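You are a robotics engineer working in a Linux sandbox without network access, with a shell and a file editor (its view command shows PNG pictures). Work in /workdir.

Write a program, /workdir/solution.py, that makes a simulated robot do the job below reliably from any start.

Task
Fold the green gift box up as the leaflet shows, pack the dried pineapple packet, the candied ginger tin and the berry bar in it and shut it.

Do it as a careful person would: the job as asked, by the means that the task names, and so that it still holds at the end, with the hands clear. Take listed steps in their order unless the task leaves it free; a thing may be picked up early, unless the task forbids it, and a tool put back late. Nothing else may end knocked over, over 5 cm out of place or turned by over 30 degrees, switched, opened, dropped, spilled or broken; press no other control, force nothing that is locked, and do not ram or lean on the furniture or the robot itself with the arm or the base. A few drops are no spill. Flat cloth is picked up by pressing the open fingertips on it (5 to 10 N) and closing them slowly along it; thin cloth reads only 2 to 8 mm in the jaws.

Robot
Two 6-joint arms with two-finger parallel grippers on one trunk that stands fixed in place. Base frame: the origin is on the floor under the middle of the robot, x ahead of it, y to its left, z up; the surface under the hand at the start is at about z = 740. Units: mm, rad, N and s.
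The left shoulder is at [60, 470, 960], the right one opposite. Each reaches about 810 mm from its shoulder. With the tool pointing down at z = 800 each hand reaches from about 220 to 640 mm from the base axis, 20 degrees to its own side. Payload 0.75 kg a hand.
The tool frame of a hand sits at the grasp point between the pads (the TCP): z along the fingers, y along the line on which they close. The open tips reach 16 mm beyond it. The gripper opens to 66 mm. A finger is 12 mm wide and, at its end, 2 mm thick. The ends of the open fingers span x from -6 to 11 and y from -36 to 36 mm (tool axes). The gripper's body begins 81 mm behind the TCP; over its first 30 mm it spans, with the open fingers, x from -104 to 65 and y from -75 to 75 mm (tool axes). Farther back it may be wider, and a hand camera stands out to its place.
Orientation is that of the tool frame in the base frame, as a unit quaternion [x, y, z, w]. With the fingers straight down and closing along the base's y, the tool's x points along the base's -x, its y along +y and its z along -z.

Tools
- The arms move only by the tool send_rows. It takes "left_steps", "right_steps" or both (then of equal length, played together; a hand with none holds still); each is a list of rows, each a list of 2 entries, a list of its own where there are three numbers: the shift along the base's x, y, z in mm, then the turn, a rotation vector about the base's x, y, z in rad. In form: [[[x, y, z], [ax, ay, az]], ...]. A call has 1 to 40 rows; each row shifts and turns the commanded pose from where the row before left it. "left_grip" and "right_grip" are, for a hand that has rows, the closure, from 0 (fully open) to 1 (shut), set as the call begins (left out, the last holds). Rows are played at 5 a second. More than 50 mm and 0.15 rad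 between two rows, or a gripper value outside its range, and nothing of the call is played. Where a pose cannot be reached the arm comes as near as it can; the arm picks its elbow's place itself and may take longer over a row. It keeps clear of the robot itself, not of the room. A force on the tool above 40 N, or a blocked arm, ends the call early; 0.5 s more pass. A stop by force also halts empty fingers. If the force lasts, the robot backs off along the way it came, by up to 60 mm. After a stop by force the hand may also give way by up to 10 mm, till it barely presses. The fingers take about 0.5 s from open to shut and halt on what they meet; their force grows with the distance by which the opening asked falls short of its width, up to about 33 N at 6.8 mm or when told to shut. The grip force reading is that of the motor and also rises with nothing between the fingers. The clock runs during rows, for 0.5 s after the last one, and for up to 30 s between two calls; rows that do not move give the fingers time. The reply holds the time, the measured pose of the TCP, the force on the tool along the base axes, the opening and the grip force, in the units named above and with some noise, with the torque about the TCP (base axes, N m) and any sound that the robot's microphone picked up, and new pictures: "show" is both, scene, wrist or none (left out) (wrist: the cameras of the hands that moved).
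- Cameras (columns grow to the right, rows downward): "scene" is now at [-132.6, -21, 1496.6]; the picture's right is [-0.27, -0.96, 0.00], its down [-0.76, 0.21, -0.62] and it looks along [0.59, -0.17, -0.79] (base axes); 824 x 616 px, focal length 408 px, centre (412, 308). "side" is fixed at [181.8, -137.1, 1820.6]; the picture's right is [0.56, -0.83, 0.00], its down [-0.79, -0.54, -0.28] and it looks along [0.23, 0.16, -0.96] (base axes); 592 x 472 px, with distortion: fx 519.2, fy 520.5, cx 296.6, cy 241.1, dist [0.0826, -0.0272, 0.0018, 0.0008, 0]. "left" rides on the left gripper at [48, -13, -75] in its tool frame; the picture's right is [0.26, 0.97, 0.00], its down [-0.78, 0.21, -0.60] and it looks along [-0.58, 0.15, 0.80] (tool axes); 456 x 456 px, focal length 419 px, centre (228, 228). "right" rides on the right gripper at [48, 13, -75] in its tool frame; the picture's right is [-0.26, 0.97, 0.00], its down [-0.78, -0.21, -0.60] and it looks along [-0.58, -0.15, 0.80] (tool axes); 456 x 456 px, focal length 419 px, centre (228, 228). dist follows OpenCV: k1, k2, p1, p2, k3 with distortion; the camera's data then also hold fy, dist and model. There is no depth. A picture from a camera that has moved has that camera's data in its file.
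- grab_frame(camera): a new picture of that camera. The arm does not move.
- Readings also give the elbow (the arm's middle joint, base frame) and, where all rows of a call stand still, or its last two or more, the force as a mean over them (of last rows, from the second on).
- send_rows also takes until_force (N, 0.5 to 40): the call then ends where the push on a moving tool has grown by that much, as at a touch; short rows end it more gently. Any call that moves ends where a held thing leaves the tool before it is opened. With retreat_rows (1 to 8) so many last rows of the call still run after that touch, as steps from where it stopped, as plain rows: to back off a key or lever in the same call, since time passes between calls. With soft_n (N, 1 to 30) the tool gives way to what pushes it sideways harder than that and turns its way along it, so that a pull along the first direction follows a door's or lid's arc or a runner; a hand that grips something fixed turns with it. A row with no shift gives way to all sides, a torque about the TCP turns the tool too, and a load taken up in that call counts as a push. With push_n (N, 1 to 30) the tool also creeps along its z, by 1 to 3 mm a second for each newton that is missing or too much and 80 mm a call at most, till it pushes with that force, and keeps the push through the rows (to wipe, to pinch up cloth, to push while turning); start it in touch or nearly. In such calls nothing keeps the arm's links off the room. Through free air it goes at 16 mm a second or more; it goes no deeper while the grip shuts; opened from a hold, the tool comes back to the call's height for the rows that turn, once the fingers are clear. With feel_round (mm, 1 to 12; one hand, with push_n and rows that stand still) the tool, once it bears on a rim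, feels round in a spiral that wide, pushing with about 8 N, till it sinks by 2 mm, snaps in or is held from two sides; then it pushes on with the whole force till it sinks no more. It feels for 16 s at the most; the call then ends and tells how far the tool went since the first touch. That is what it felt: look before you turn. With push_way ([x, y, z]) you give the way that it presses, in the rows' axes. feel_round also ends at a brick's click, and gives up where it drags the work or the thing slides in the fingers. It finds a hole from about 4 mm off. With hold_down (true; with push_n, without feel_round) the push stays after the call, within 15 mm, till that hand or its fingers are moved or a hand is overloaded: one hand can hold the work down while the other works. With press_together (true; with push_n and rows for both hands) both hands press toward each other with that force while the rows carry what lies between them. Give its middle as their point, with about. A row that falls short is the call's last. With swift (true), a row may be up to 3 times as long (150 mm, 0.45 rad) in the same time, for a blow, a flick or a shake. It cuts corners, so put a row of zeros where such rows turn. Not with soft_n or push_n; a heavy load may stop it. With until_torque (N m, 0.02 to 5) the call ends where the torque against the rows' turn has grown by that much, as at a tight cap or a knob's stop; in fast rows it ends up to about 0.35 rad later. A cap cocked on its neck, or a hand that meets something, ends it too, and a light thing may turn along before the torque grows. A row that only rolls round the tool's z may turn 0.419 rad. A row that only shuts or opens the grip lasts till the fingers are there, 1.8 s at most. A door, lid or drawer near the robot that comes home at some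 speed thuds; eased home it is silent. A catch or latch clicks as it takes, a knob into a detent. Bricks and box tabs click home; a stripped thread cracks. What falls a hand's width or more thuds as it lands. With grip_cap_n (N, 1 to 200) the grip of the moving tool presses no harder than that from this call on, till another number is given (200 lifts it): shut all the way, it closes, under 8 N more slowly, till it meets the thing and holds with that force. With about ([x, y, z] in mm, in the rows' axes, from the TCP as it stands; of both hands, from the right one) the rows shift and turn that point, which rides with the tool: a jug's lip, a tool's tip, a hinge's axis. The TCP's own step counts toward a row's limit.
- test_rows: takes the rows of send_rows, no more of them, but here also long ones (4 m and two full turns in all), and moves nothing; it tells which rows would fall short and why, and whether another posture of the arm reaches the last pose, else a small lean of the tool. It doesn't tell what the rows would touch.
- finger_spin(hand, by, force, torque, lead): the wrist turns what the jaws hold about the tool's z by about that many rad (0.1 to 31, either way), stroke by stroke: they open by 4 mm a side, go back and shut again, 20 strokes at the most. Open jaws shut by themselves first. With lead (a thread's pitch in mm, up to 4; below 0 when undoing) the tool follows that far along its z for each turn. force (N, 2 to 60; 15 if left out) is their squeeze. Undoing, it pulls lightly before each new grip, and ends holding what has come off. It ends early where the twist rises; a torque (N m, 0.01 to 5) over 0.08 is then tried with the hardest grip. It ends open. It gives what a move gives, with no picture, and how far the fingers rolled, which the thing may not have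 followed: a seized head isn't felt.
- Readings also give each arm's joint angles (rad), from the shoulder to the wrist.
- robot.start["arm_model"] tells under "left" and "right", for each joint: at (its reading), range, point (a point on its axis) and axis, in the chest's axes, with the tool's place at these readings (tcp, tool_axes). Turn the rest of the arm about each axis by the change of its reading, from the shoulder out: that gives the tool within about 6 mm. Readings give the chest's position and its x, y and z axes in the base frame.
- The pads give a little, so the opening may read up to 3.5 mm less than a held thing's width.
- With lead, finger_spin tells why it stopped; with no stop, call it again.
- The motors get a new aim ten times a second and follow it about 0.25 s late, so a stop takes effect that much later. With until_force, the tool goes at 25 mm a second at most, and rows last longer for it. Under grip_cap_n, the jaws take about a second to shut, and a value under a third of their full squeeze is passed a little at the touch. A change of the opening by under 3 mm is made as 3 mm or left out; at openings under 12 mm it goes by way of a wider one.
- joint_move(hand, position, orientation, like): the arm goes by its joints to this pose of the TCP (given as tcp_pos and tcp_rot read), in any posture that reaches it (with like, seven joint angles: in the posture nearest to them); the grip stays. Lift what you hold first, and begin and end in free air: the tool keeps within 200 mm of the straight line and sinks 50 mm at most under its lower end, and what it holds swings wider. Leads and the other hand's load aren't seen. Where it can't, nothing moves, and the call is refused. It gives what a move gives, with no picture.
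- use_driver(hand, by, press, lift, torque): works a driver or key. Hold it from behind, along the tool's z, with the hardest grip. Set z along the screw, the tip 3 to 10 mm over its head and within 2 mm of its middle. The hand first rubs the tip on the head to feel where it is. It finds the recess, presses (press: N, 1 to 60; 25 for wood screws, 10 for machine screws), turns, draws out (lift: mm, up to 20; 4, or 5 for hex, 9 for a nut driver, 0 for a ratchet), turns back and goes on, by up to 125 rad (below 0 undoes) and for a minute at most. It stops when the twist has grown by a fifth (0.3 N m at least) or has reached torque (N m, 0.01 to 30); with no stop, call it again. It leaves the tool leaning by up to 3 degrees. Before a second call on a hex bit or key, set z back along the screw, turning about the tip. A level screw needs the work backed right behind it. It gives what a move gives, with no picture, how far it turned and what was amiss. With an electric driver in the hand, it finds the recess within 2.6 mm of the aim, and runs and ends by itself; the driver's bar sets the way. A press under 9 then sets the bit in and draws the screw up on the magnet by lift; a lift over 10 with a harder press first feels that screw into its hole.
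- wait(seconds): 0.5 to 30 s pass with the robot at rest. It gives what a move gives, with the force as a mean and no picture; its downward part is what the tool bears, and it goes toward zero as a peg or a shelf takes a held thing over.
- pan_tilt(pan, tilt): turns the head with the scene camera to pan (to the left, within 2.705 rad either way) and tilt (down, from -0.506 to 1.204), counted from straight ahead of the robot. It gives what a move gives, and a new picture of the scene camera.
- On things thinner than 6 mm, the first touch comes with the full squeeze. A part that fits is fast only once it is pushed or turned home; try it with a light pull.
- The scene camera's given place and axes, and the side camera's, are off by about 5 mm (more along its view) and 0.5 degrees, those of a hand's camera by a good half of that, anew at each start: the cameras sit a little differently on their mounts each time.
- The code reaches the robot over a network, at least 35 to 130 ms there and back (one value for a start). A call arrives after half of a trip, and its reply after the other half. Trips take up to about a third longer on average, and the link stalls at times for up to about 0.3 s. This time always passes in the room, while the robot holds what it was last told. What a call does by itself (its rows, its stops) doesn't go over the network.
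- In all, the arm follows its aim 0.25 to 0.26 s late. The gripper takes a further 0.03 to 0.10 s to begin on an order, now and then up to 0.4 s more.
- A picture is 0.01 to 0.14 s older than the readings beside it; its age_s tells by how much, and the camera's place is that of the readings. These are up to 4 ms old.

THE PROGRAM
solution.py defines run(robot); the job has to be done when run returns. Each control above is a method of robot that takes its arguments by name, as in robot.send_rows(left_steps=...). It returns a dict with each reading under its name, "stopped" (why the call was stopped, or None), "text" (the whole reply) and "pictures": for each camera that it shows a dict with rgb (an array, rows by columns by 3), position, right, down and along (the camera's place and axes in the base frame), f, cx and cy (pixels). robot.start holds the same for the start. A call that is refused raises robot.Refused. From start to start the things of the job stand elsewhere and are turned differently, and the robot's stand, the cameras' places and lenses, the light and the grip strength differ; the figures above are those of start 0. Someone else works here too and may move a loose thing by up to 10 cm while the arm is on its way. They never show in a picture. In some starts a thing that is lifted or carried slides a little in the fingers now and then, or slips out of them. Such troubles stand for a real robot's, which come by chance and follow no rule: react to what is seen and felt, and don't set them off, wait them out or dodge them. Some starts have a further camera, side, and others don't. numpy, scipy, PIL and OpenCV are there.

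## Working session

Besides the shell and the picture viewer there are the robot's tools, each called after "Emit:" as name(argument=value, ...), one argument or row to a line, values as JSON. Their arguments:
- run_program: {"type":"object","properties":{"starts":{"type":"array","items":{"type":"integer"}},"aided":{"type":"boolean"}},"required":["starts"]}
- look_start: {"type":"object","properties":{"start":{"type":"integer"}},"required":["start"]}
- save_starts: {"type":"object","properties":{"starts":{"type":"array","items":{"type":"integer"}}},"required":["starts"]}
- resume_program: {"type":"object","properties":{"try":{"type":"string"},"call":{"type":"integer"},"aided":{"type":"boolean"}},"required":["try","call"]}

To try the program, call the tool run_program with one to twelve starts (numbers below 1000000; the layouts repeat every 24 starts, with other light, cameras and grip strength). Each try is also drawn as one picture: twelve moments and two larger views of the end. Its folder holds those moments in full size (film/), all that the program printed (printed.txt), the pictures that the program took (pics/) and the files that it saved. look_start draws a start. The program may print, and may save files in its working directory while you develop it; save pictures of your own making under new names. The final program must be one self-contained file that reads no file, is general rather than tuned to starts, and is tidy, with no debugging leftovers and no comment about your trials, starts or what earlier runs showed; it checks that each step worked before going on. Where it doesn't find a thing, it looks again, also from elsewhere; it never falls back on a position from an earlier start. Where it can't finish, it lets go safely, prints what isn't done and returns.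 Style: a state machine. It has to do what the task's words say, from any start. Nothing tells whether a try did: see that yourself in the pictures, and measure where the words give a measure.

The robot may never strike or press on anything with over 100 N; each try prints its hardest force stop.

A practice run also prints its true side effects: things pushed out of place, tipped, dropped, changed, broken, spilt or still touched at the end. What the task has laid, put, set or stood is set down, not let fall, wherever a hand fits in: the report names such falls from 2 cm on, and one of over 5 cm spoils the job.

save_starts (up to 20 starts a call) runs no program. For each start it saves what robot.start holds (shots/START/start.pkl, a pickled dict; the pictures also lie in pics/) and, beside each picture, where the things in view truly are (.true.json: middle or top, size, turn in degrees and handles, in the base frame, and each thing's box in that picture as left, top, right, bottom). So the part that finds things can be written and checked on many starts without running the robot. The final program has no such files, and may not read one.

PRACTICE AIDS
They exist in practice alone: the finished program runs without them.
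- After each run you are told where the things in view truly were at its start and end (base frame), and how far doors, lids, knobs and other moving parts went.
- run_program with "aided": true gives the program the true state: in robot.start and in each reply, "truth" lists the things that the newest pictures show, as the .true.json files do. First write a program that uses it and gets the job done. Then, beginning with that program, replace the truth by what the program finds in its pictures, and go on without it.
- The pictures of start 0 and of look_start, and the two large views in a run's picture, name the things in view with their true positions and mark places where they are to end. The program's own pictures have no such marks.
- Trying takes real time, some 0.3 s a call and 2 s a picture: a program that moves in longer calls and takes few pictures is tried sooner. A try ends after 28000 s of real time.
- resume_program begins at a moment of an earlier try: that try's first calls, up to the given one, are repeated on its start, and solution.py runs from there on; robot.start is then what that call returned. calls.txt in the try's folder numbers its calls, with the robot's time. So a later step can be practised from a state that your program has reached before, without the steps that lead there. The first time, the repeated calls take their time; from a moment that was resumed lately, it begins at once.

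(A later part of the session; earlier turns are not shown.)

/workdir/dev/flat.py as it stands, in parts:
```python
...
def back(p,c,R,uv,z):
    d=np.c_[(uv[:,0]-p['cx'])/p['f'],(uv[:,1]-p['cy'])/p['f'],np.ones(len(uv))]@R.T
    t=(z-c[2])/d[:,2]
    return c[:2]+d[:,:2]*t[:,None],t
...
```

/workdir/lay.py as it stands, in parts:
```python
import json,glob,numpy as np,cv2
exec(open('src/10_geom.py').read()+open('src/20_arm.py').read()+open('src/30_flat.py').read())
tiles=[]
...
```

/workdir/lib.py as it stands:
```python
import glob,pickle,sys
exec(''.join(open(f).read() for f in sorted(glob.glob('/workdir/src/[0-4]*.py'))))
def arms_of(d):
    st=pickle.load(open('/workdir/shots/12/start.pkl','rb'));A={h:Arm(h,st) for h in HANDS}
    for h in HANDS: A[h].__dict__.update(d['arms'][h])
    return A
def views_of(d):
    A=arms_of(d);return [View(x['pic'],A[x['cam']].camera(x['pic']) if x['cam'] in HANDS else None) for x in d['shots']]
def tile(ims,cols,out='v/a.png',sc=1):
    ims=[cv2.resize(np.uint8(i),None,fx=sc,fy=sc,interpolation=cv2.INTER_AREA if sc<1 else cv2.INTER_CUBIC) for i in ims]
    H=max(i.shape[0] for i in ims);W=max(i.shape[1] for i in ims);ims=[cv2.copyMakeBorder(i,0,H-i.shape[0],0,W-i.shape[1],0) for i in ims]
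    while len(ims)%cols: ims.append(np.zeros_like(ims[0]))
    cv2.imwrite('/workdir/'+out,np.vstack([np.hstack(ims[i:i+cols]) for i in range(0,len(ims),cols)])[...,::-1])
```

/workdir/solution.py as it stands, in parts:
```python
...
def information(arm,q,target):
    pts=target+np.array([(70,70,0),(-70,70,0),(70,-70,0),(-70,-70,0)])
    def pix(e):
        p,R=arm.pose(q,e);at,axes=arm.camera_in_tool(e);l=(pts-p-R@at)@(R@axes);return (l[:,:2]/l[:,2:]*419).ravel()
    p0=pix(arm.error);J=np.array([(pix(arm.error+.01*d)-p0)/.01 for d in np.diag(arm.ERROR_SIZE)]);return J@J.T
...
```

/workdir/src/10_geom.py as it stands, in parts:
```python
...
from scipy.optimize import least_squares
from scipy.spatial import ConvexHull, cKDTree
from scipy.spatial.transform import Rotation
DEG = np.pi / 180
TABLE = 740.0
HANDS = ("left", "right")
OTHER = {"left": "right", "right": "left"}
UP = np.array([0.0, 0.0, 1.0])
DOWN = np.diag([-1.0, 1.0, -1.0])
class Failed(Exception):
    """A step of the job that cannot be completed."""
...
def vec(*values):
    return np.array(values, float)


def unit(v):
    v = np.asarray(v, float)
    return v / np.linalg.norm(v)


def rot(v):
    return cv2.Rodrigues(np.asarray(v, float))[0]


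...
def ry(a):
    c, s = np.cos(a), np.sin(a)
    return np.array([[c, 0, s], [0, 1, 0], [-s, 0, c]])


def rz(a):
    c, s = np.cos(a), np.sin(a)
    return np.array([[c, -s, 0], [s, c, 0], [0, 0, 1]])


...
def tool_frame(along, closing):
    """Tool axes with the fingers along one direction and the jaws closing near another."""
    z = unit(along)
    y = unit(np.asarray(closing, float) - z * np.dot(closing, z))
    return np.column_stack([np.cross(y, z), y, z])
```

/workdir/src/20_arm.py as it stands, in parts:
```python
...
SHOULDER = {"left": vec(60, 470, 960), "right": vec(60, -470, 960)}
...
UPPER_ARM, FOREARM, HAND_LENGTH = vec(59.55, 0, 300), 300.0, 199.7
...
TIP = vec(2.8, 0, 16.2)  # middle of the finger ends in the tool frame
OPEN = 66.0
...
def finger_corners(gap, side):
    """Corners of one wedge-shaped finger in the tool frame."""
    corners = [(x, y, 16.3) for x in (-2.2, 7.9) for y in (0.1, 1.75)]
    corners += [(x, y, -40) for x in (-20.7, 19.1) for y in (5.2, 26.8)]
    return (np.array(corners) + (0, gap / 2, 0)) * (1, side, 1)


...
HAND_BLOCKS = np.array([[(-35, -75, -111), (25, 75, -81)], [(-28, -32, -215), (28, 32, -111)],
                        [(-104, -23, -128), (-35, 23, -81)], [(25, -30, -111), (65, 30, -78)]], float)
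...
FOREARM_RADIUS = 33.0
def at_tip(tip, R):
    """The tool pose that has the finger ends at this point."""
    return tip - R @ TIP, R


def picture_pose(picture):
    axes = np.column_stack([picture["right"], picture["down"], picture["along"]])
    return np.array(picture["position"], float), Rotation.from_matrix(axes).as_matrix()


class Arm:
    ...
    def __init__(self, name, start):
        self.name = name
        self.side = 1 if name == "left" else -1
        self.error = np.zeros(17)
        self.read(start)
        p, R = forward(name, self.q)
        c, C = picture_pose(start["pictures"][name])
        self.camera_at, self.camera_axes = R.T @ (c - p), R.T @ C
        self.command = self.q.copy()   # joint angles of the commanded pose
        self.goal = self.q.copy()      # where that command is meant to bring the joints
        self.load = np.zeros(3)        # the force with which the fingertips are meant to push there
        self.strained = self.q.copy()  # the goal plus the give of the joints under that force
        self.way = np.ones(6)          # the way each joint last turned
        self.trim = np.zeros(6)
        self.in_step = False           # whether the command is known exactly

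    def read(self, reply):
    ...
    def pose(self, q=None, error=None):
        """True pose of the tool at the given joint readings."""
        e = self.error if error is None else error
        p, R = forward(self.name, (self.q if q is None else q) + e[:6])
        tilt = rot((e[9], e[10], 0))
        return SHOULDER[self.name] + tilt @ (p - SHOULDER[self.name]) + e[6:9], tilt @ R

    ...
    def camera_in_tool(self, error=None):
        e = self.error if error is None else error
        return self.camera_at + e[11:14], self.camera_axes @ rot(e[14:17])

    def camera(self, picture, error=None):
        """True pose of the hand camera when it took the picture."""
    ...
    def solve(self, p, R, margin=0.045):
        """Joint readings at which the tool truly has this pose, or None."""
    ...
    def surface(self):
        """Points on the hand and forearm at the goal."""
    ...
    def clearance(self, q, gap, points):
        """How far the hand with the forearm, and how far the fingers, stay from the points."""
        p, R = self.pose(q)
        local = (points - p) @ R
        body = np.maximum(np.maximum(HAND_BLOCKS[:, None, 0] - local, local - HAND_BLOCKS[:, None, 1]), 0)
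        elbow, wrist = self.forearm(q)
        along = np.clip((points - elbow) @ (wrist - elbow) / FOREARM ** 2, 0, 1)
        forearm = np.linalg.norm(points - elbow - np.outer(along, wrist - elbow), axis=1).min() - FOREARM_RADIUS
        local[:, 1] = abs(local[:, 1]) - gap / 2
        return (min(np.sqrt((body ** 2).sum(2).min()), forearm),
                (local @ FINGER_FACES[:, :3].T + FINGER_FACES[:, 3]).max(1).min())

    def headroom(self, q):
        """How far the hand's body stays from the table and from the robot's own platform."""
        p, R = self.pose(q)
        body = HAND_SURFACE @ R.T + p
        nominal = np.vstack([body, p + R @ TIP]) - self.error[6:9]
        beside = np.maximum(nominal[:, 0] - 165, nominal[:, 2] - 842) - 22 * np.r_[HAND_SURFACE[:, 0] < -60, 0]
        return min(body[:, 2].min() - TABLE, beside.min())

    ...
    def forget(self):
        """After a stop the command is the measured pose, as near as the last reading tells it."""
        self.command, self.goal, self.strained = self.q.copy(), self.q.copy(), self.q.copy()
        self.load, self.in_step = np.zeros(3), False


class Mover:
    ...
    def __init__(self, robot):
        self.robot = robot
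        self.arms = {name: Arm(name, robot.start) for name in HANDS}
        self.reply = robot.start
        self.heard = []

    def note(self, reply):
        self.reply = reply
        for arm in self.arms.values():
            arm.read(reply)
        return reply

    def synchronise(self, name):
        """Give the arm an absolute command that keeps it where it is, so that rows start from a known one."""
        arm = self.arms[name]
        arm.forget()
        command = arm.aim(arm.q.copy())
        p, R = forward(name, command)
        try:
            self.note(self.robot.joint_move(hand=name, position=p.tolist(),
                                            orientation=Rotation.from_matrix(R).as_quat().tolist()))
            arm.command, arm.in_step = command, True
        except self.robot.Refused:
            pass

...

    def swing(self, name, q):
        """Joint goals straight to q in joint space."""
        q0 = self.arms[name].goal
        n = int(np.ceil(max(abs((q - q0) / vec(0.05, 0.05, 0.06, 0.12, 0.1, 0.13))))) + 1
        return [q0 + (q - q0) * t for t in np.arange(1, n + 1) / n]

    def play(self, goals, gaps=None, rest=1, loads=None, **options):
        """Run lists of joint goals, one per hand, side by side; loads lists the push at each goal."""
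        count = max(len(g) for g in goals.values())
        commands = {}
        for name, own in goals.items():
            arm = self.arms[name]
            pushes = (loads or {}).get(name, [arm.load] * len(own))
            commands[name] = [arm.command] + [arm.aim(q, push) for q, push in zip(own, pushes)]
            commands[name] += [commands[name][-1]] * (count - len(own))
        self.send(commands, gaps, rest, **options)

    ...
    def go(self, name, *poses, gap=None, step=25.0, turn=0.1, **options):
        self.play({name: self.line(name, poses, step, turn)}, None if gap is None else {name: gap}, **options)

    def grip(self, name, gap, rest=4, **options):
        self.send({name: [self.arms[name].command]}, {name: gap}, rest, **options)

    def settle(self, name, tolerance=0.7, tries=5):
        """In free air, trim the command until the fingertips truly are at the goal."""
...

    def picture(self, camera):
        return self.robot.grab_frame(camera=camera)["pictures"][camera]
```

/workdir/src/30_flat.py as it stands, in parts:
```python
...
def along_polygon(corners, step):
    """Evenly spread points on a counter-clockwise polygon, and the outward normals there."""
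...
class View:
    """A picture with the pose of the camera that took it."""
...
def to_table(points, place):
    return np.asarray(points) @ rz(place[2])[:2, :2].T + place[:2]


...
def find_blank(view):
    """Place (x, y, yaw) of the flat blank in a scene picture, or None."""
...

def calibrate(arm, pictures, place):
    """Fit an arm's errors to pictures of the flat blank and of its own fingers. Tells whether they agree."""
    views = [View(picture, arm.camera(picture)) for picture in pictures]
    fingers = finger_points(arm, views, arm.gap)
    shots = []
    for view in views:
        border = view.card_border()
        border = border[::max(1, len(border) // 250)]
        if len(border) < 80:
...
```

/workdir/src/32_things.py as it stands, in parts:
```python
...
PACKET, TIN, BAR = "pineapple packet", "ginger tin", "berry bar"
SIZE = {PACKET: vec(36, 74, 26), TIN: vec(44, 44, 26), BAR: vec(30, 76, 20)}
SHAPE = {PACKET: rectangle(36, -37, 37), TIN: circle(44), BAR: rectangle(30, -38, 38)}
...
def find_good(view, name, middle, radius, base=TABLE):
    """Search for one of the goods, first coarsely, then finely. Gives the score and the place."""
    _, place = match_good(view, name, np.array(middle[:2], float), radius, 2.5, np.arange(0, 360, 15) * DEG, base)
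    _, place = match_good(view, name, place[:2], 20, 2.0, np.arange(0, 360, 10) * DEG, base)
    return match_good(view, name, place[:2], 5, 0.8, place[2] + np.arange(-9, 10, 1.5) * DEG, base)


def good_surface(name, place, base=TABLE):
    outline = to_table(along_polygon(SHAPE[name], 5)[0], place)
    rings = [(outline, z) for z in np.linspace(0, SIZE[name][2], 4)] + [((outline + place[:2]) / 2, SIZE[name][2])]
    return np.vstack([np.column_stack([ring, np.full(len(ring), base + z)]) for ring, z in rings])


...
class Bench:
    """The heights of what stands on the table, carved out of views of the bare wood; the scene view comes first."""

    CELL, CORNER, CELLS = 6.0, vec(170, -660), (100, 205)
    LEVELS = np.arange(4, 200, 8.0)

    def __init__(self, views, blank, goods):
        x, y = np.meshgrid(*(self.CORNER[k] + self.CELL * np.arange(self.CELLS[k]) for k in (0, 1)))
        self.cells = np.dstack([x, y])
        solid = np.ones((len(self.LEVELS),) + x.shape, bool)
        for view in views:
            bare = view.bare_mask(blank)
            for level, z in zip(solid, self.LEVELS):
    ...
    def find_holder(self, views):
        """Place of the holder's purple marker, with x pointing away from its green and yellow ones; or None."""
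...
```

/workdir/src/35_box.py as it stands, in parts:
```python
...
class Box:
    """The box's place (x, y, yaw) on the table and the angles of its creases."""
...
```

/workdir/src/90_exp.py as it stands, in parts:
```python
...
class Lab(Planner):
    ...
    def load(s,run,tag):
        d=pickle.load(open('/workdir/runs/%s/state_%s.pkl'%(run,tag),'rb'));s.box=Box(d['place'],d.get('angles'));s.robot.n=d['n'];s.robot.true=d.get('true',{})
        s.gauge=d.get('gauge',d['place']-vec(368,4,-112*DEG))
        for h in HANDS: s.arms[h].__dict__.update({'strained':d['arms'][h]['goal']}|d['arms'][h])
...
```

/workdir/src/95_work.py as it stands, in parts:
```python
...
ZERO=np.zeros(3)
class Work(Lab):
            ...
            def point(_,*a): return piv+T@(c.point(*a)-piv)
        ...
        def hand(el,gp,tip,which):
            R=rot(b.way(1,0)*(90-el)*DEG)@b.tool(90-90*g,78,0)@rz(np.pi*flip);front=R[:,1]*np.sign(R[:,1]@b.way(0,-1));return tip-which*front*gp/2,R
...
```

View /workdir/v/a.png

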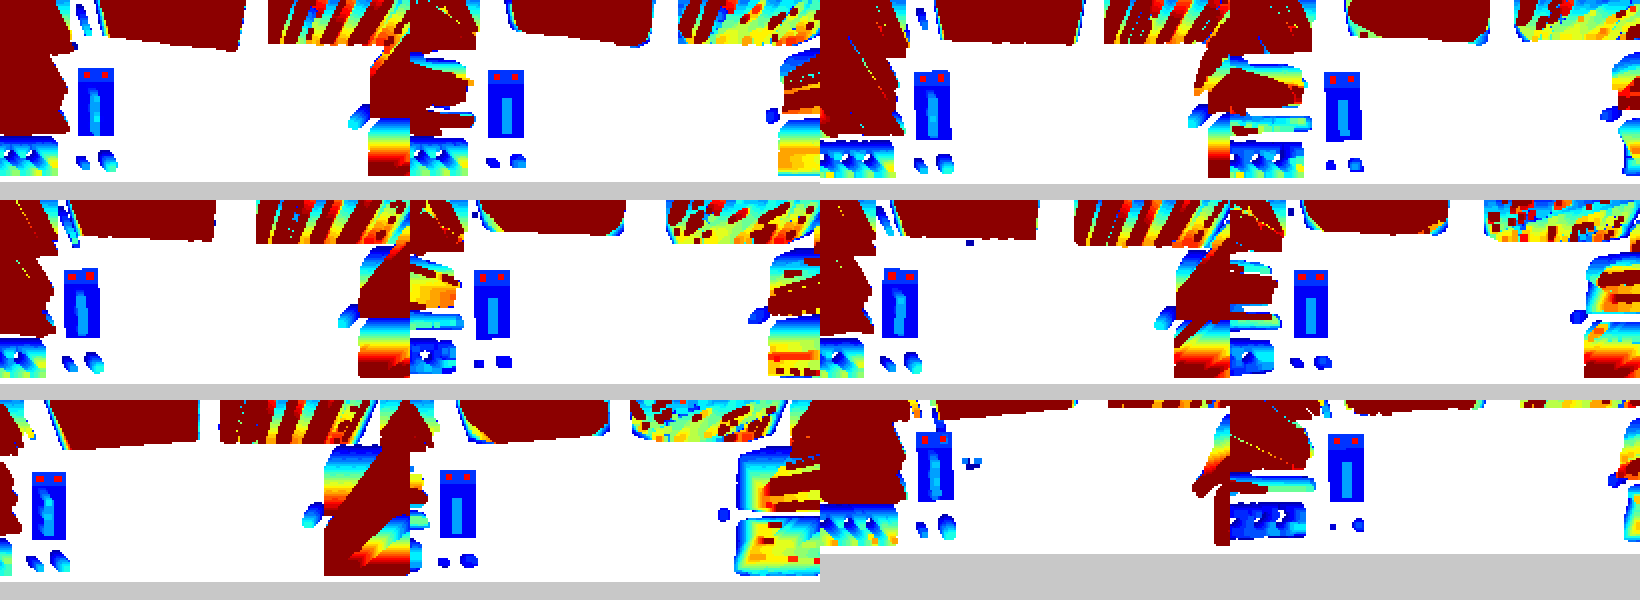

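```bash
cd /workdir; python3 - <<'E'
s=open('src/32_things.py').read()
s=s.replace("LEVELS = np.arange(4, 200, 8.0)","LEVELS = np.arange(4, 90, 8.0)")
open('src/32_things.py','w').write(s)
s=open('src/20_arm.py').read()
s=s.replace('''        local = (points - p) @ R
        body = np.maximum(np.maximum(HAND_BLOCKS[:, None, 0] - local, local - HAND_BLOCKS[:, None, 1]), 0)
        elbow, wrist = self.forearm(q)
        along = np.clip((points - elbow) @ (wrist - elbow) / FOREARM ** 2, 0, 1)
        forearm = np.linalg.norm(points - elbow - np.outer(along, wrist - elbow), axis=1).min() - FOREARM_RADIUS
        local[:, 1]''','''        local = (points - p) @ R
        local = np.vstack([local[(abs(local - (-20, 0, -100)) < (145, 135, 175)).all(1)], (0, 0, 77)])
        body = np.maximum(np.maximum(HAND_BLOCKS[:, None, 0] - local, local - HAND_BLOCKS[:, None, 1]), 0)
        elbow, wrist = self.forearm(q)
        high = np.vstack([points[points[:, 2] > min(elbow[2], wrist[2]) - FOREARM_RADIUS - 60], (0, 0, 0)])
        along = np.clip((high - elbow) @ (wrist - elbow) / FOREARM ** 2, 0, 1)
        forearm = np.linalg.norm(high - elbow - np.outer(along, wrist - elbow), axis=1).min() - FOREARM_RADIUS
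        local[:, 1]''')
s=s.replace('''"""How far the hand with the forearm, and how far the fingers, stay from the points."""''','''"""How far the hand with the forearm, and how far the fingers, stay from the points; exact up to 60 mm."""''')
s=s.replace('''        self.in_step = False           # whether the command is known exactly
''','''        self.carried = None            # points on what the jaws hold, in the tool frame
''')
s=s.replace("self.load, self.in_step = np.zeros(3), False","self.load = np.zeros(3)").replace("arm.command, arm.in_step = command, True","arm.command = command")
s=s.replace('''        self.reply = reply
        for arm''','''        self.reply = reply
        self.clicks += "click" in reply["text"]
        for arm''').replace("self.heard = []","self.clicks = 0")
a=s.index("    def swing(");b=s.index("    def play(");s=s[:a]+s[b:]
s=s[:s.index("    def picture(self, camera)")].rstrip()+"\n"
open('src/20_arm.py','w').write(s)
E
cat > src/40_plan.py <<'E'


# ---------------------------------------------------------------- ways through free air

JOINT_STEP = vec(0.05, 0.05, 0.06, 0.12, 0.1, 0.13)


class Planner(Mover):
    """Takes a hand from place to place without touching the box, the things or the other arm."""

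    def __init__(self, robot):
        super().__init__(robot)
        self.box = None
        self.bench = None
        self.goods = {}   # places of the goods that lie on the table
        self.packed = {}  # places, in the box's frame, of those that lie in the box

    def things(self, without=None):
        """Points on everything on the table but the box."""
        points = [np.zeros((0, 3)) if self.bench is None else self.bench.points]
        return np.vstack(points + [good_surface(name, place) for name, place in self.goods.items() if name != without])

    def obstacles(self, name, without=None):
        card = [] if self.box is None else [self.box.surface()]
        return np.vstack([self.arms[OTHER[name]].surface(), self.things(without)] + card)

    def room(self, name, q, gap, points):
        """How far the hand, and what it carries, stay from the points, the table and the robot."""
        arm = self.arms[name]
        room = min(*arm.clearance(q, gap, points), arm.headroom(q), arm.tip(q)[2] - TABLE)
        if arm.carried is not None:
            p, R = arm.pose(q)
            carried, near = p + arm.carried @ R.T, points[abs(points - p).max(1) < 100]
            room = min(room, carried[:, 2].min() - TABLE, cdist(carried, near).min(initial=60))
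        return room

    def parked(self, name):
        return self.arms[name].solve(vec(270, 400 * self.arms[name].side, 1030), DOWN)

    def park(self, *names):
        for name in names:
            self.travel(name, self.parked(name))

    def detours(self, name, q):
        """Joint angles near q, with the hand raised or drawn back."""
        arm = self.arms[name]
        p, R = arm.pose(q)
        home = unit((SHOULDER[name] - p) * (1, 1, 0))
        shifts = [way * length for way in (UP, -R[:, 2], unit(UP + home), unit(UP - (1, 0, 0)))
                  for length in (35, 80, 140, 210)]
        return [q] + [near for near in (arm.solve(p + shift, R) for shift in shifts) if near is not None]

    def travel(self, name, target, gap=None, margin=20, **options):
        """Swing to the joint angles by the shortest of some ways that keep clear of everything."""
        arm, points = self.arms[name], self.obstacles(name)
        if abs(target - arm.goal).max() < 1e-6 and gap is None:
            return
        widest = max(arm.gap, gap or 0)
        ends = [(arm.tip(q), self.room(name, q, widest, points)) for q in (arm.goal, target)]
        known = {}

        def free(a, b):
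            key = a.tobytes(), b.tobytes()
            if key not in known:
                count = 1 + int(2.5 * max(abs(b - a) / JOINT_STEP))
                steps = (a + (b - a) * t for t in np.random.default_rng(0).permutation(np.linspace(0, 1, count + 1)))
                known[key] = all(self.room(name, q, widest, points) > min(
                    [margin] + [room - 2 + 0.1 * np.linalg.norm(arm.tip(q) - tip) for tip, room in ends]) for q in steps)
            return known[key]

        middles = [], [self.parked(name)], [arm.solve(vec(330, 180 * arm.side, 1000), DOWN)]
        ways = [[arm.goal, a] + middle + [b, target] for a in self.detours(name, arm.goal)
                for b in self.detours(name, target) for middle in middles]
        for way in sorted(ways, key=lambda way: np.linalg.norm(np.diff(way, axis=0) / JOINT_STEP, axis=1).sum()):
            if all(free(way[k], way[k + 1]) for k in [0, -2] + list(range(1, len(way) - 2))):
                goals = [a + (b - a) * t for a, b in zip(way, way[1:])
                         for t in np.linspace(0, 1, 1 + int(np.ceil(max(abs(b - a) / JOINT_STEP))))[1:]] + [target]
                return self.play({name: goals}, None if gap is None else {name: gap},
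                                 loads={name: [ZERO] * len(goals)}, **options)
        raise Failed(f"the {name} hand finds no free way to {np.round(arm.tip(target))}")

    def joints(self, name, poses):
        """Joint goals for a chain of poses (tip, axes), or None where the arm cannot follow it."""
        goals = []
        for tip, R, *_ in poses:
            q = self.arms[name].solve(*at_tip(tip, R))
            if q is None or goals and abs(q - goals[-1]).max() > 0.9:
                return None
            goals.append(q)
        return goals

    def reach(self, name, tip, R, gap=None, **options):
        q = self.arms[name].solve(*at_tip(tip, R))
        if q is None:
            raise Failed(f"the {name} hand does not reach {np.round(tip)}")
        self.travel(name, q, gap, **options)

    def now(self, name):
        """Where the finger ends are meant to be, and the tool's axes."""
        arm = self.arms[name]
        return arm.tip(arm.goal), arm.pose(arm.goal)[1]

    def slide(self, name, *tips, **options):
        """Move the finger ends along straight lines without turning the hand."""
        R = self.now(name)[1]
        self.go(name, *[at_tip(tip, R) for tip in tips], **options)

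    def stroke(self, name, steps, gap=None, **options):
        """Move through steps (tip, axes, force with which the finger ends push)."""
        goals = self.joints(name, [self.now(name)] + steps)
        if goals is None:
            raise Failed(f"the {name} arm cannot follow a stroke to {np.round(steps[-1][0])}")
        self.play({name: goals[1:]}, None if gap is None else {name: gap},
                  loads={name: [load for _, _, load in steps]}, **options)
E
sed -i 's/^from scipy.spatial import ConvexHull, cKDTree/&\nfrom scipy.spatial.distance import cdist/; s/^UP = np.array(\[0.0, 0.0, 1.0\])/&\nZERO = np.zeros(3)/; s/^HANDS = ("left", "right")/HANDS = LEFT, RIGHT = "left", "right"/' src/10_geom.py
python3 - <<'E'
s=open('/workdir/src/20_arm.py').read()
s=s.replace('''def picture_pose(''','''def tip_drop(R, gap):
    """How far the lowest corner of the fingers lies under the middle of their ends."""
    corners = np.vstack([finger_corners(gap, side)[:4] for side in (1, -1)]) - TIP
    return -(corners @ R[2]).min()


def picture_pose(''')
open('/workdir/src/20_arm.py','w').write(s)
E
cat > src/42_look.py <<'E'


# ---------------------------------------------------------------- looking

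GOOD_SCORE = 0.53


class Observer(Planner):
    """Calibrates the arms and keeps track of the box and the goods."""

    def scene(self):
        return View(self.robot.grab_frame(camera="scene")["pictures"]["scene"])

    def hand_view(self, name, picture=None):
        picture = picture or self.robot.grab_frame(camera=name)["pictures"][name]
        return View(picture, self.arms[name].camera(picture))

    def turn_head(self, x, y):
        self.note(self.robot.pan_tilt(pan=float(np.arctan2(y, x + 150)), tilt=float(np.arctan2(750, np.hypot(x + 140, y)))))
        return View(self.reply["pictures"]["scene"])

    def view_from(self, name, target, eyes):
        """Take a hand's camera to the first of the eye points that it can reach, and look at the target."""
        arm, points = self.arms[name], self.obstacles(name)
        at, axes = arm.camera_in_tool()
        for eye in eyes:
            turns = [tool_frame(target - eye, (1, 0.01, 0)) @ rz(roll * DEG) @ axes.T for roll in range(0, 360, 15)]
            goals = [q for q in (arm.solve(eye - R @ at, R, 0.1) for R in turns) if q is not None]
            for q in sorted(goals, key=lambda q: np.linalg.norm((q - self.parked(name)) / JOINT_STEP)):
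                if self.room(name, q, OPEN, points) > 30:
                    self.travel(name, q, OPEN, rest=2, show="wrist")
                    return self.hand_view(name, self.reply["pictures"][name])
        raise Failed(f"the {name} camera finds no place from which to see {np.round(target)}")

    def view_from_above(self, name, spot, turn=0.0):
        """A steep view of a spot on the table; turn shifts the eye round it."""
        target = np.r_[spot[:2], TABLE + 20]
        home = rz(turn) @ unit((SHOULDER[name] - target) * (1, 1, 0))
        return self.view_from(name, target, [target + UP * height + rz(aside) @ home * back for back in (40, 110, 190, 280)
                                             for height in (290, 370) for aside in (0, 0.7, -0.7)])

    def telling_poses(self, name, seed):
        """Joint angles from which pictures of the flat blank tell most about an arm's errors."""
        arm, points, rng = self.arms[name], self.obstacles(name), np.random.default_rng(seed)
        at, axes = arm.camera_in_tool()
        options = []
        for _ in range(12000):
            R = rot(np.r_[rng.normal(0, 0.35, 2) - (0.25 * arm.side, 0), 0]) @ rz(rng.uniform(-1.6, 1.6)) @ DOWN
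            target = self.box.point(rng.uniform(-90, 90), rng.uniform(-30, 100))
            p = target - (R @ axes)[:, 2] * rng.uniform(210, 560) - R @ at
            q = arm.solve(p, R, 0.12) if (R @ axes)[2, 2] < -0.55 and 230 < p[0] < 540 and p[2] > TABLE + 110 else None
            if q is not None and abs(q[3]) < 1.4 and abs(q[5]) < 2.4 and self.room(name, q, OPEN, points) > 55:
                options.append((q, information(arm, q, target)))
            if len(options) == 250:
                break
        known, chosen = np.eye(len(arm.error)), []
        while options and len(chosen) < 8:
            q, gain = options.pop(int(np.argmax([np.linalg.slogdet(known + gain)[1] for _, gain in options])))
            known, chosen = known + gain, chosen + [q]
        return chosen

    def calibrate_arm(self, name):
        """Calibrate an arm on the flat blank. Gives the views that it took."""
        arm = self.arms[name]
        for seed in range(3):
            poses, pictures = self.telling_poses(name, seed), []
            while poses:
                q = poses.pop(int(np.argmin([abs((q - arm.goal) / JOINT_STEP).max() for q in poses])))
                self.travel(name, q, OPEN, margin=45, rest=2, show="wrist")
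                pictures.append(self.reply["pictures"][name])
            self.park(name)
            before = self.box.place
            self.see_blank()
            if np.linalg.norm(self.box.point(0, 200) - Box(before).point(0, 200)) < 2 and calibrate(arm, pictures, before):
                return [self.hand_view(name, picture) for picture in pictures]
        raise Failed(f"the {name} arm's pictures do not agree")

    def see_blank(self):
        """Find the flat blank with the scene camera. Gives the view."""
        for aside in (0, 120, -120):
            view = self.turn_head(430, -50 + aside)
            place = find_blank(view)
            if place is not None:
                self.box = Box(place)
                return view
        raise Failed("the flat box is nowhere to be seen")

    def see_good(self, name):
        """Find one of the goods on the table from close by: where it was last, else where it may be, else anywhere."""
        self.park(RIGHT)
        for spot in self.spots_for(name):
            try:
                score, place = find_good(self.view_from_above(LEFT, spot), name, spot, 150)
                if score > GOOD_SCORE - 0.1 and np.linalg.norm(place[:2] - spot[:2]) > 40:
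                    score, place = find_good(self.view_from_above(LEFT, place), name, place, 30)
            except Failed:
                continue
            if score > GOOD_SCORE:
                self.goods[name] = place
                return place
        raise Failed(f"the {name} is nowhere to be seen")

    def spots_for(self, name):
        if name in self.goods:
            yield self.goods[name]
        self.park(LEFT)
        yield find_good(self.scene(), name, (450, 50), 330)[1]
        for x, y in itertools.product((320, 520), (100, 280, -80)):
            yield vec(x, y)
E
python3 - <<'E'
s=open('/workdir/src/30_flat.py').read()
s=s.replace('''def calibrate(arm''','''def information(arm, q, target):
    """How much a picture of the card round the target, taken at q, tells about the arm's errors."""
    corners = target + 70 * np.array([(1, 1, 0), (-1, 1, 0), (1, -1, 0), (-1, -1, 0)])

    def seen(error):
        (p, R), (at, axes) = arm.pose(q, error), arm.camera_in_tool(error)
        local = (corners - p - R @ at) @ R @ axes
        return 400 * (local[:, :2] / local[:, 2:]).ravel()

    slopes = np.array([seen(arm.error + 0.01 * step) for step in np.diag(arm.ERROR_SIZE)]) - seen(arm.error)
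    return slopes @ slopes.T / 0.01 ** 2


def calibrate(arm''')
open('/workdir/src/30_flat.py','w').write(s)
E
sed -i '1s/^/import itertools\n\n/' src/10_geom.py
cat > src/44_goods.py <<'E'


# ---------------------------------------------------------------- picking and placing the goods

GRIP_HEIGHT = {PACKET: 16.0, TIN: 15.0, BAR: 11.0}  # of the finger ends over the bottom of what they hold
GENTLE_GRIP = 5


def grasps_of(name):
    """Poses (tip, axes) of the jaws on one of the goods, in its own frame; the most upright first."""
    turns = range(0, 360, 15) if name == TIN else (90, 270)
    return [(UP * GRIP_HEIGHT[name], rz(turn * DEG) @ ry(lean * DEG) @ DOWN)
            for lean in (0, 12, -12, 24, -24, 35, -35) for turn in turns]


def on_good(grasp, place, base=TABLE):
    """A grasp's pose in the base frame when the thing lies at the place."""
    return np.r_[place[:2], base] + rz(place[2]) @ grasp[0], rz(place[2]) @ grasp[1]


def way_in(pose, height):
    """Poses that come down on a grasp from a height: slanted as the fingers are, but no more than the reach allows."""
    tip, R = pose
    return [(tip + unit(UP - R[:, 2]) * h, R) for h in np.linspace(height, 0, 2 + int(height / 14))]


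class Packer(Observer):
    """Moves the goods about with the left hand."""

    def grasp_room(self, pose, gap, points, height=40):
        """How far the hand stays from the points on its way down to a grasp; negative where it cannot get there."""
        arm, goals = self.arms[LEFT], self.joints(LEFT, way_in(pose, height))
        if goals is None or goals[0][2] < 0.56:
            return -1
        body, fingers = np.min([arm.clearance(q, gap, points) for q in (goals[0], goals[-1])], axis=0)
        return min(body - 6, fingers, arm.headroom(goals[-1]) - 6)

    def free_grasps(self, name, place):
        points = self.obstacles(LEFT, without=name)
        points = points[points[:, 2] > TABLE + 4]
        return [grasp for grasp in grasps_of(name) if self.grasp_room(on_good(grasp, place), SIZE[name][0] + 18, points) > 4]

    def pick(self, name, grasp):
        """Take one of the goods off the table and lift it a little."""
        arm, place, gap = self.arms[LEFT], self.goods[name], SIZE[name][0] + 18
        down = way_in(on_good(grasp, place), 40)
        self.reach(LEFT, *down[0], gap)
        self.settle(LEFT, 1.5)
        score, seen = find_good(self.hand_view(LEFT), name, place, 20)
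        if score < 0.4 or np.linalg.norm(seen[:2] - place[:2]) > 6:
            raise Failed(f"the {name} is not where it was")
        self.stroke(LEFT, [(*pose, ZERO) for pose in down])
        self.settle(LEFT)
        self.grip(LEFT, 0, rest=8, grip_cap_n=GENTLE_GRIP)
        p, R = arm.pose()
        arm.carried = (good_surface(name, self.goods.pop(name)) - p) @ R
        self.check_held(name)
        self.stroke(LEFT, [(*pose, ZERO) for pose in down[::-1]])
        self.check_held(name)

    def check_held(self, name):
        if abs(self.arms[LEFT].gap - SIZE[name][0] + 1) > 5:
            raise Failed(f"the {name} is not in the jaws")

    def let_go(self, name, gap):
        self.grip(LEFT, gap, grip_cap_n=200)
        self.arms[LEFT].carried = None

    def set_down(self, name, grasp, place):
        down = way_in(on_good(grasp, place), 40)
        self.reach(LEFT, *down[0])
        self.check_held(name)
        self.settle(LEFT, 1.5)
        self.stroke(LEFT, [(*pose, ZERO) for pose in down] + [(*down[-1], -1.5 * UP)])
        self.let_go(name, SIZE[name][0] + 14)
        self.stroke(LEFT, [(*pose, ZERO) for pose in down[::-1]])
        self.goods[name] = place

    def find_parking(self, name, keep_clear):
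        """A grasp and a place for one of the goods, away from the points on the table that have to stay clear."""
        grasps = self.free_grasps(name, self.goods[name])
        points = self.obstacles(LEFT, without=name)
        others = [good_surface(other, place) for other, place in self.goods.items() if other != name]
        crowd = cKDTree(np.vstack(others + [vec(0, 0, 0)])[:, :2])
        rim, spots = along_polygon(SHAPE[name], 12)[0], []
        for place in itertools.product(range(240, 640, 12), range(0, 380, 12), np.arange(0, 360, 30) * DEG):
            if name == TIN and place[2]:
                continue
            spots.append(place)
        spots = np.array(spots)
        spots = spots[(self.bench.room(spots) > 22) & (keep_clear.query(spots[:, :2])[0] > 25)]
        rims = np.array([to_table(rim, place) for place in spots]).reshape(-1, len(rim), 2)
        room = np.min([keep_clear.query(rims)[0] - 6, self.bench.room(rims), crowd.query(rims)[0] - 14,
                       rims[..., 0] - self.bench.near_edge], axis=0).min(1)
        cost = -np.minimum(room, 25) + 0.05 * np.maximum(np.linalg.norm(spots[:, :2] - SHOULDER[LEFT][:2], axis=1), 480)
        for place in spots[[k for k in np.argsort(cost) if room[k] > 8][:400]]:
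            for grasp in grasps[:8]:
                for yaw in np.arange(0, 360, 30) * DEG if name == TIN else [place[2]]:
                    turned = np.r_[place[:2], yaw]
                    if self.grasp_room(on_good(grasp, turned), SIZE[name][0] + 18, points) > 8:
                        return grasp, turned
        return None
E
cat > t8.py <<'E'
exec(open('/workdir/lib.py').read())
import json,copy
d=pickle.load(open('runs/071_start0/survey.pkl','rb'));V=views_of(d)
B0=Bench(V,find_blank(V[0]),{n:find_good(V[0],n,(450,100),280)[1] for n in SIZE})
NAMES={'dried pineapple packet':PACKET,'candied ginger tin':TIN,'berry bar':BAR}
def layout(k):
    T={}
    for f in glob.glob(f'shots/{k}/pics/*.true.json')+[g for j in (124,225,326,427,528,629,730,831,932,1033,1134,1235,1336,1437,1538,1639,1740,1841,1942,2043) if j%24==k for g in glob.glob(f'shots/{j}/pics/*.true.json')]:
        for t in json.load(open(f))['things']:
            if 'centre' in t and 'size' in t: T[t['name']]=t
    off=None
    for n,c in (('chard marker',(365,275)),('kale marker',(415,275)),('filler cap',(280,240)),('basil marker',(465,275)),('vent cap',(420,-525)),('level float',(275,315))):
        if n in T: off=np.array(T[n]['centre'][:2])-c
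    if off is None:
        v=View(pickle.load(open(f'shots/{k}/start.pkl','rb'))['pictures']['scene']);off=np.round((B0.find_holder([v])[:2]-(470,275))/50)*50
    b=copy.copy(B0);sh=off-d['gauge'][:2];b.CORNER=B0.CORNER+sh;b.points=B0.points+np.r_[sh,0];b.cells=B0.cells+sh;b.near_edge=max(215,200+off[0]);b.holder=B0.holder+np.r_[sh,0]
    pl=lambda t:np.r_[t['centre'][:2],t['yaw']*DEG]
    return b,pl(T['green gift box']),{NAMES[n]:pl(t) for n,t in T.items() if n in NAMES},off
pickle.dump({k:(lambda r:(r[0].__dict__,)+r[1:])(layout(k)) for k in range(24)},open('layouts.pkl','wb'))
class Fake: start=pickle.load(open('/workdir/shots/12/start.pkl','rb'))
for k in range(24):
    s=Packer(Fake());s.bench,place,s.goods,off=layout(k);s.box=Box(place)
    for h in HANDS: s.arms[h].goal=s.parked(h)
    out=[]
    for n,p in s.goods.items():
        G=s.free_grasps(n,p);out.append('%s(%d,%d) n=%d lean %s'%(n[:3],*p[:2],len(G),round(np.arccos(-G[0][1][2,2])/DEG) if G else 'NONE'))
    print(k,off,' | '.join(out))
E
python3 t8.py
```

```text
0 [0. 0.] pin(274,81) n=11 lean 0 | gin(413,166) n=124 lean 0 | ber(552,23) n=4 lean 24
1 [  0. -50.] pin(336,113) n=12 lean 0 | gin(601,30) n=5 lean 35 | ber(275,-17) n=7 lean 0
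2 [ -0. 150.] pin(583,198) n=6 lean 0 | gin(258,305) n=68 lean 0 | ber(475,267) n=13 lean 0
3 [ 50. 100.] pin(550,142) n=8 lean 0 | gin(443,284) n=90 lean 0 | ber(624,274) n=0 lean NONE
4 [ 0. 50.] pin(260,214) n=5 lean 0 | gin(285,102) n=118 lean 0 | ber(529,95) n=0 lean NONE
5 [  0. 100.] pin(524,235) n=4 lean 0 | gin(405,254) n=128 lean 0 | ber(605,304) n=0 lean NONE
6 [0. 0.] pin(357,119) n=12 lean 0 | gin(534,16) n=26 lean 24 | ber(268,44) n=5 lean 0
7 [ 0. 50.] pin(397,219) n=12 lean 0 | gin(598,115) n=24 lean 12 | ber(522,173) n=6 lean 0
8 [-0. 50.] pin(553,91) n=6 lean 12 | gin(474,217) n=93 lean 0 | ber(280,49) n=7 lean 0
9 [ 50. 150.] pin(307,228) n=12 lean 0 | gin(433,268) n=140 lean 0 | ber(522,284) n=12 lean 0
10 [0. 0.] pin(307,99) n=11 lean 0 | gin(546,60) n=37 lean 12 | ber(436,127) n=11 lean 0
11 [50. 50.] pin(349,198) n=11 lean 0 | gin(528,168) n=96 lean 0 | ber(344,99) n=12 lean 0
12 [  0. 100.] pin(271,241) n=12 lean 0 | gin(461,250) n=120 lean 0 | ber(565,259) n=9 lean 0
13 [  0. 100.] pin(332,263) n=11 lean 0 | gin(323,142) n=135 lean 0 | ber(585,86) n=4 lean 24
14 [ 0. 50.] pin(347,208) n=12 lean 0 | gin(567,165) n=71 lean 0 | ber(321,80) n=13 lean 0
15 [50. 50.] pin(418,172) n=13 lean 0 | gin(321,162) n=126 lean 0 | ber(572,108) n=0 lean NONE
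16 [ 50. -50.] pin(581,-33) n=0 lean NONE | gin(366,-77) n=44 lean 12 | ber(503,96) n=5 lean 0
17 [ 50. -50.] pin(369,37) n=14 lean 0 | gin(598,69) n=13 lean 24 | ber(399,133) n=9 lean 0
18 [100.   0.] pin(432,-48) n=4 lean 24 | gin(415,159) n=129 lean 0 | ber(603,177) n=6 lean 12
19 [  0. 150.] pin(547,116) n=6 lean 12 | gin(386,311) n=131 lean 0 | ber(488,211) n=9 lean 0
20 [ 50. 100.] pin(341,231) n=5 lean 0 | gin(494,229) n=126 lean 0 | ber(639,116) n=0 lean NONE
21 [  0. 150.] pin(285,315) n=13 lean 0 | gin(396,267) n=142 lean 0 | ber(530,200) n=10 lean 0
22 [100. -50.] pin(384,-49) n=6 lean 12 | gin(518,109) n=78 lean 0 | ber(612,119) n=0 lean NONE
23 [100. -50.] pin(401,39) n=10 lean 0 | gin(615,87) n=10 lean 24 | ber(494,113) n=3 lean 0
```

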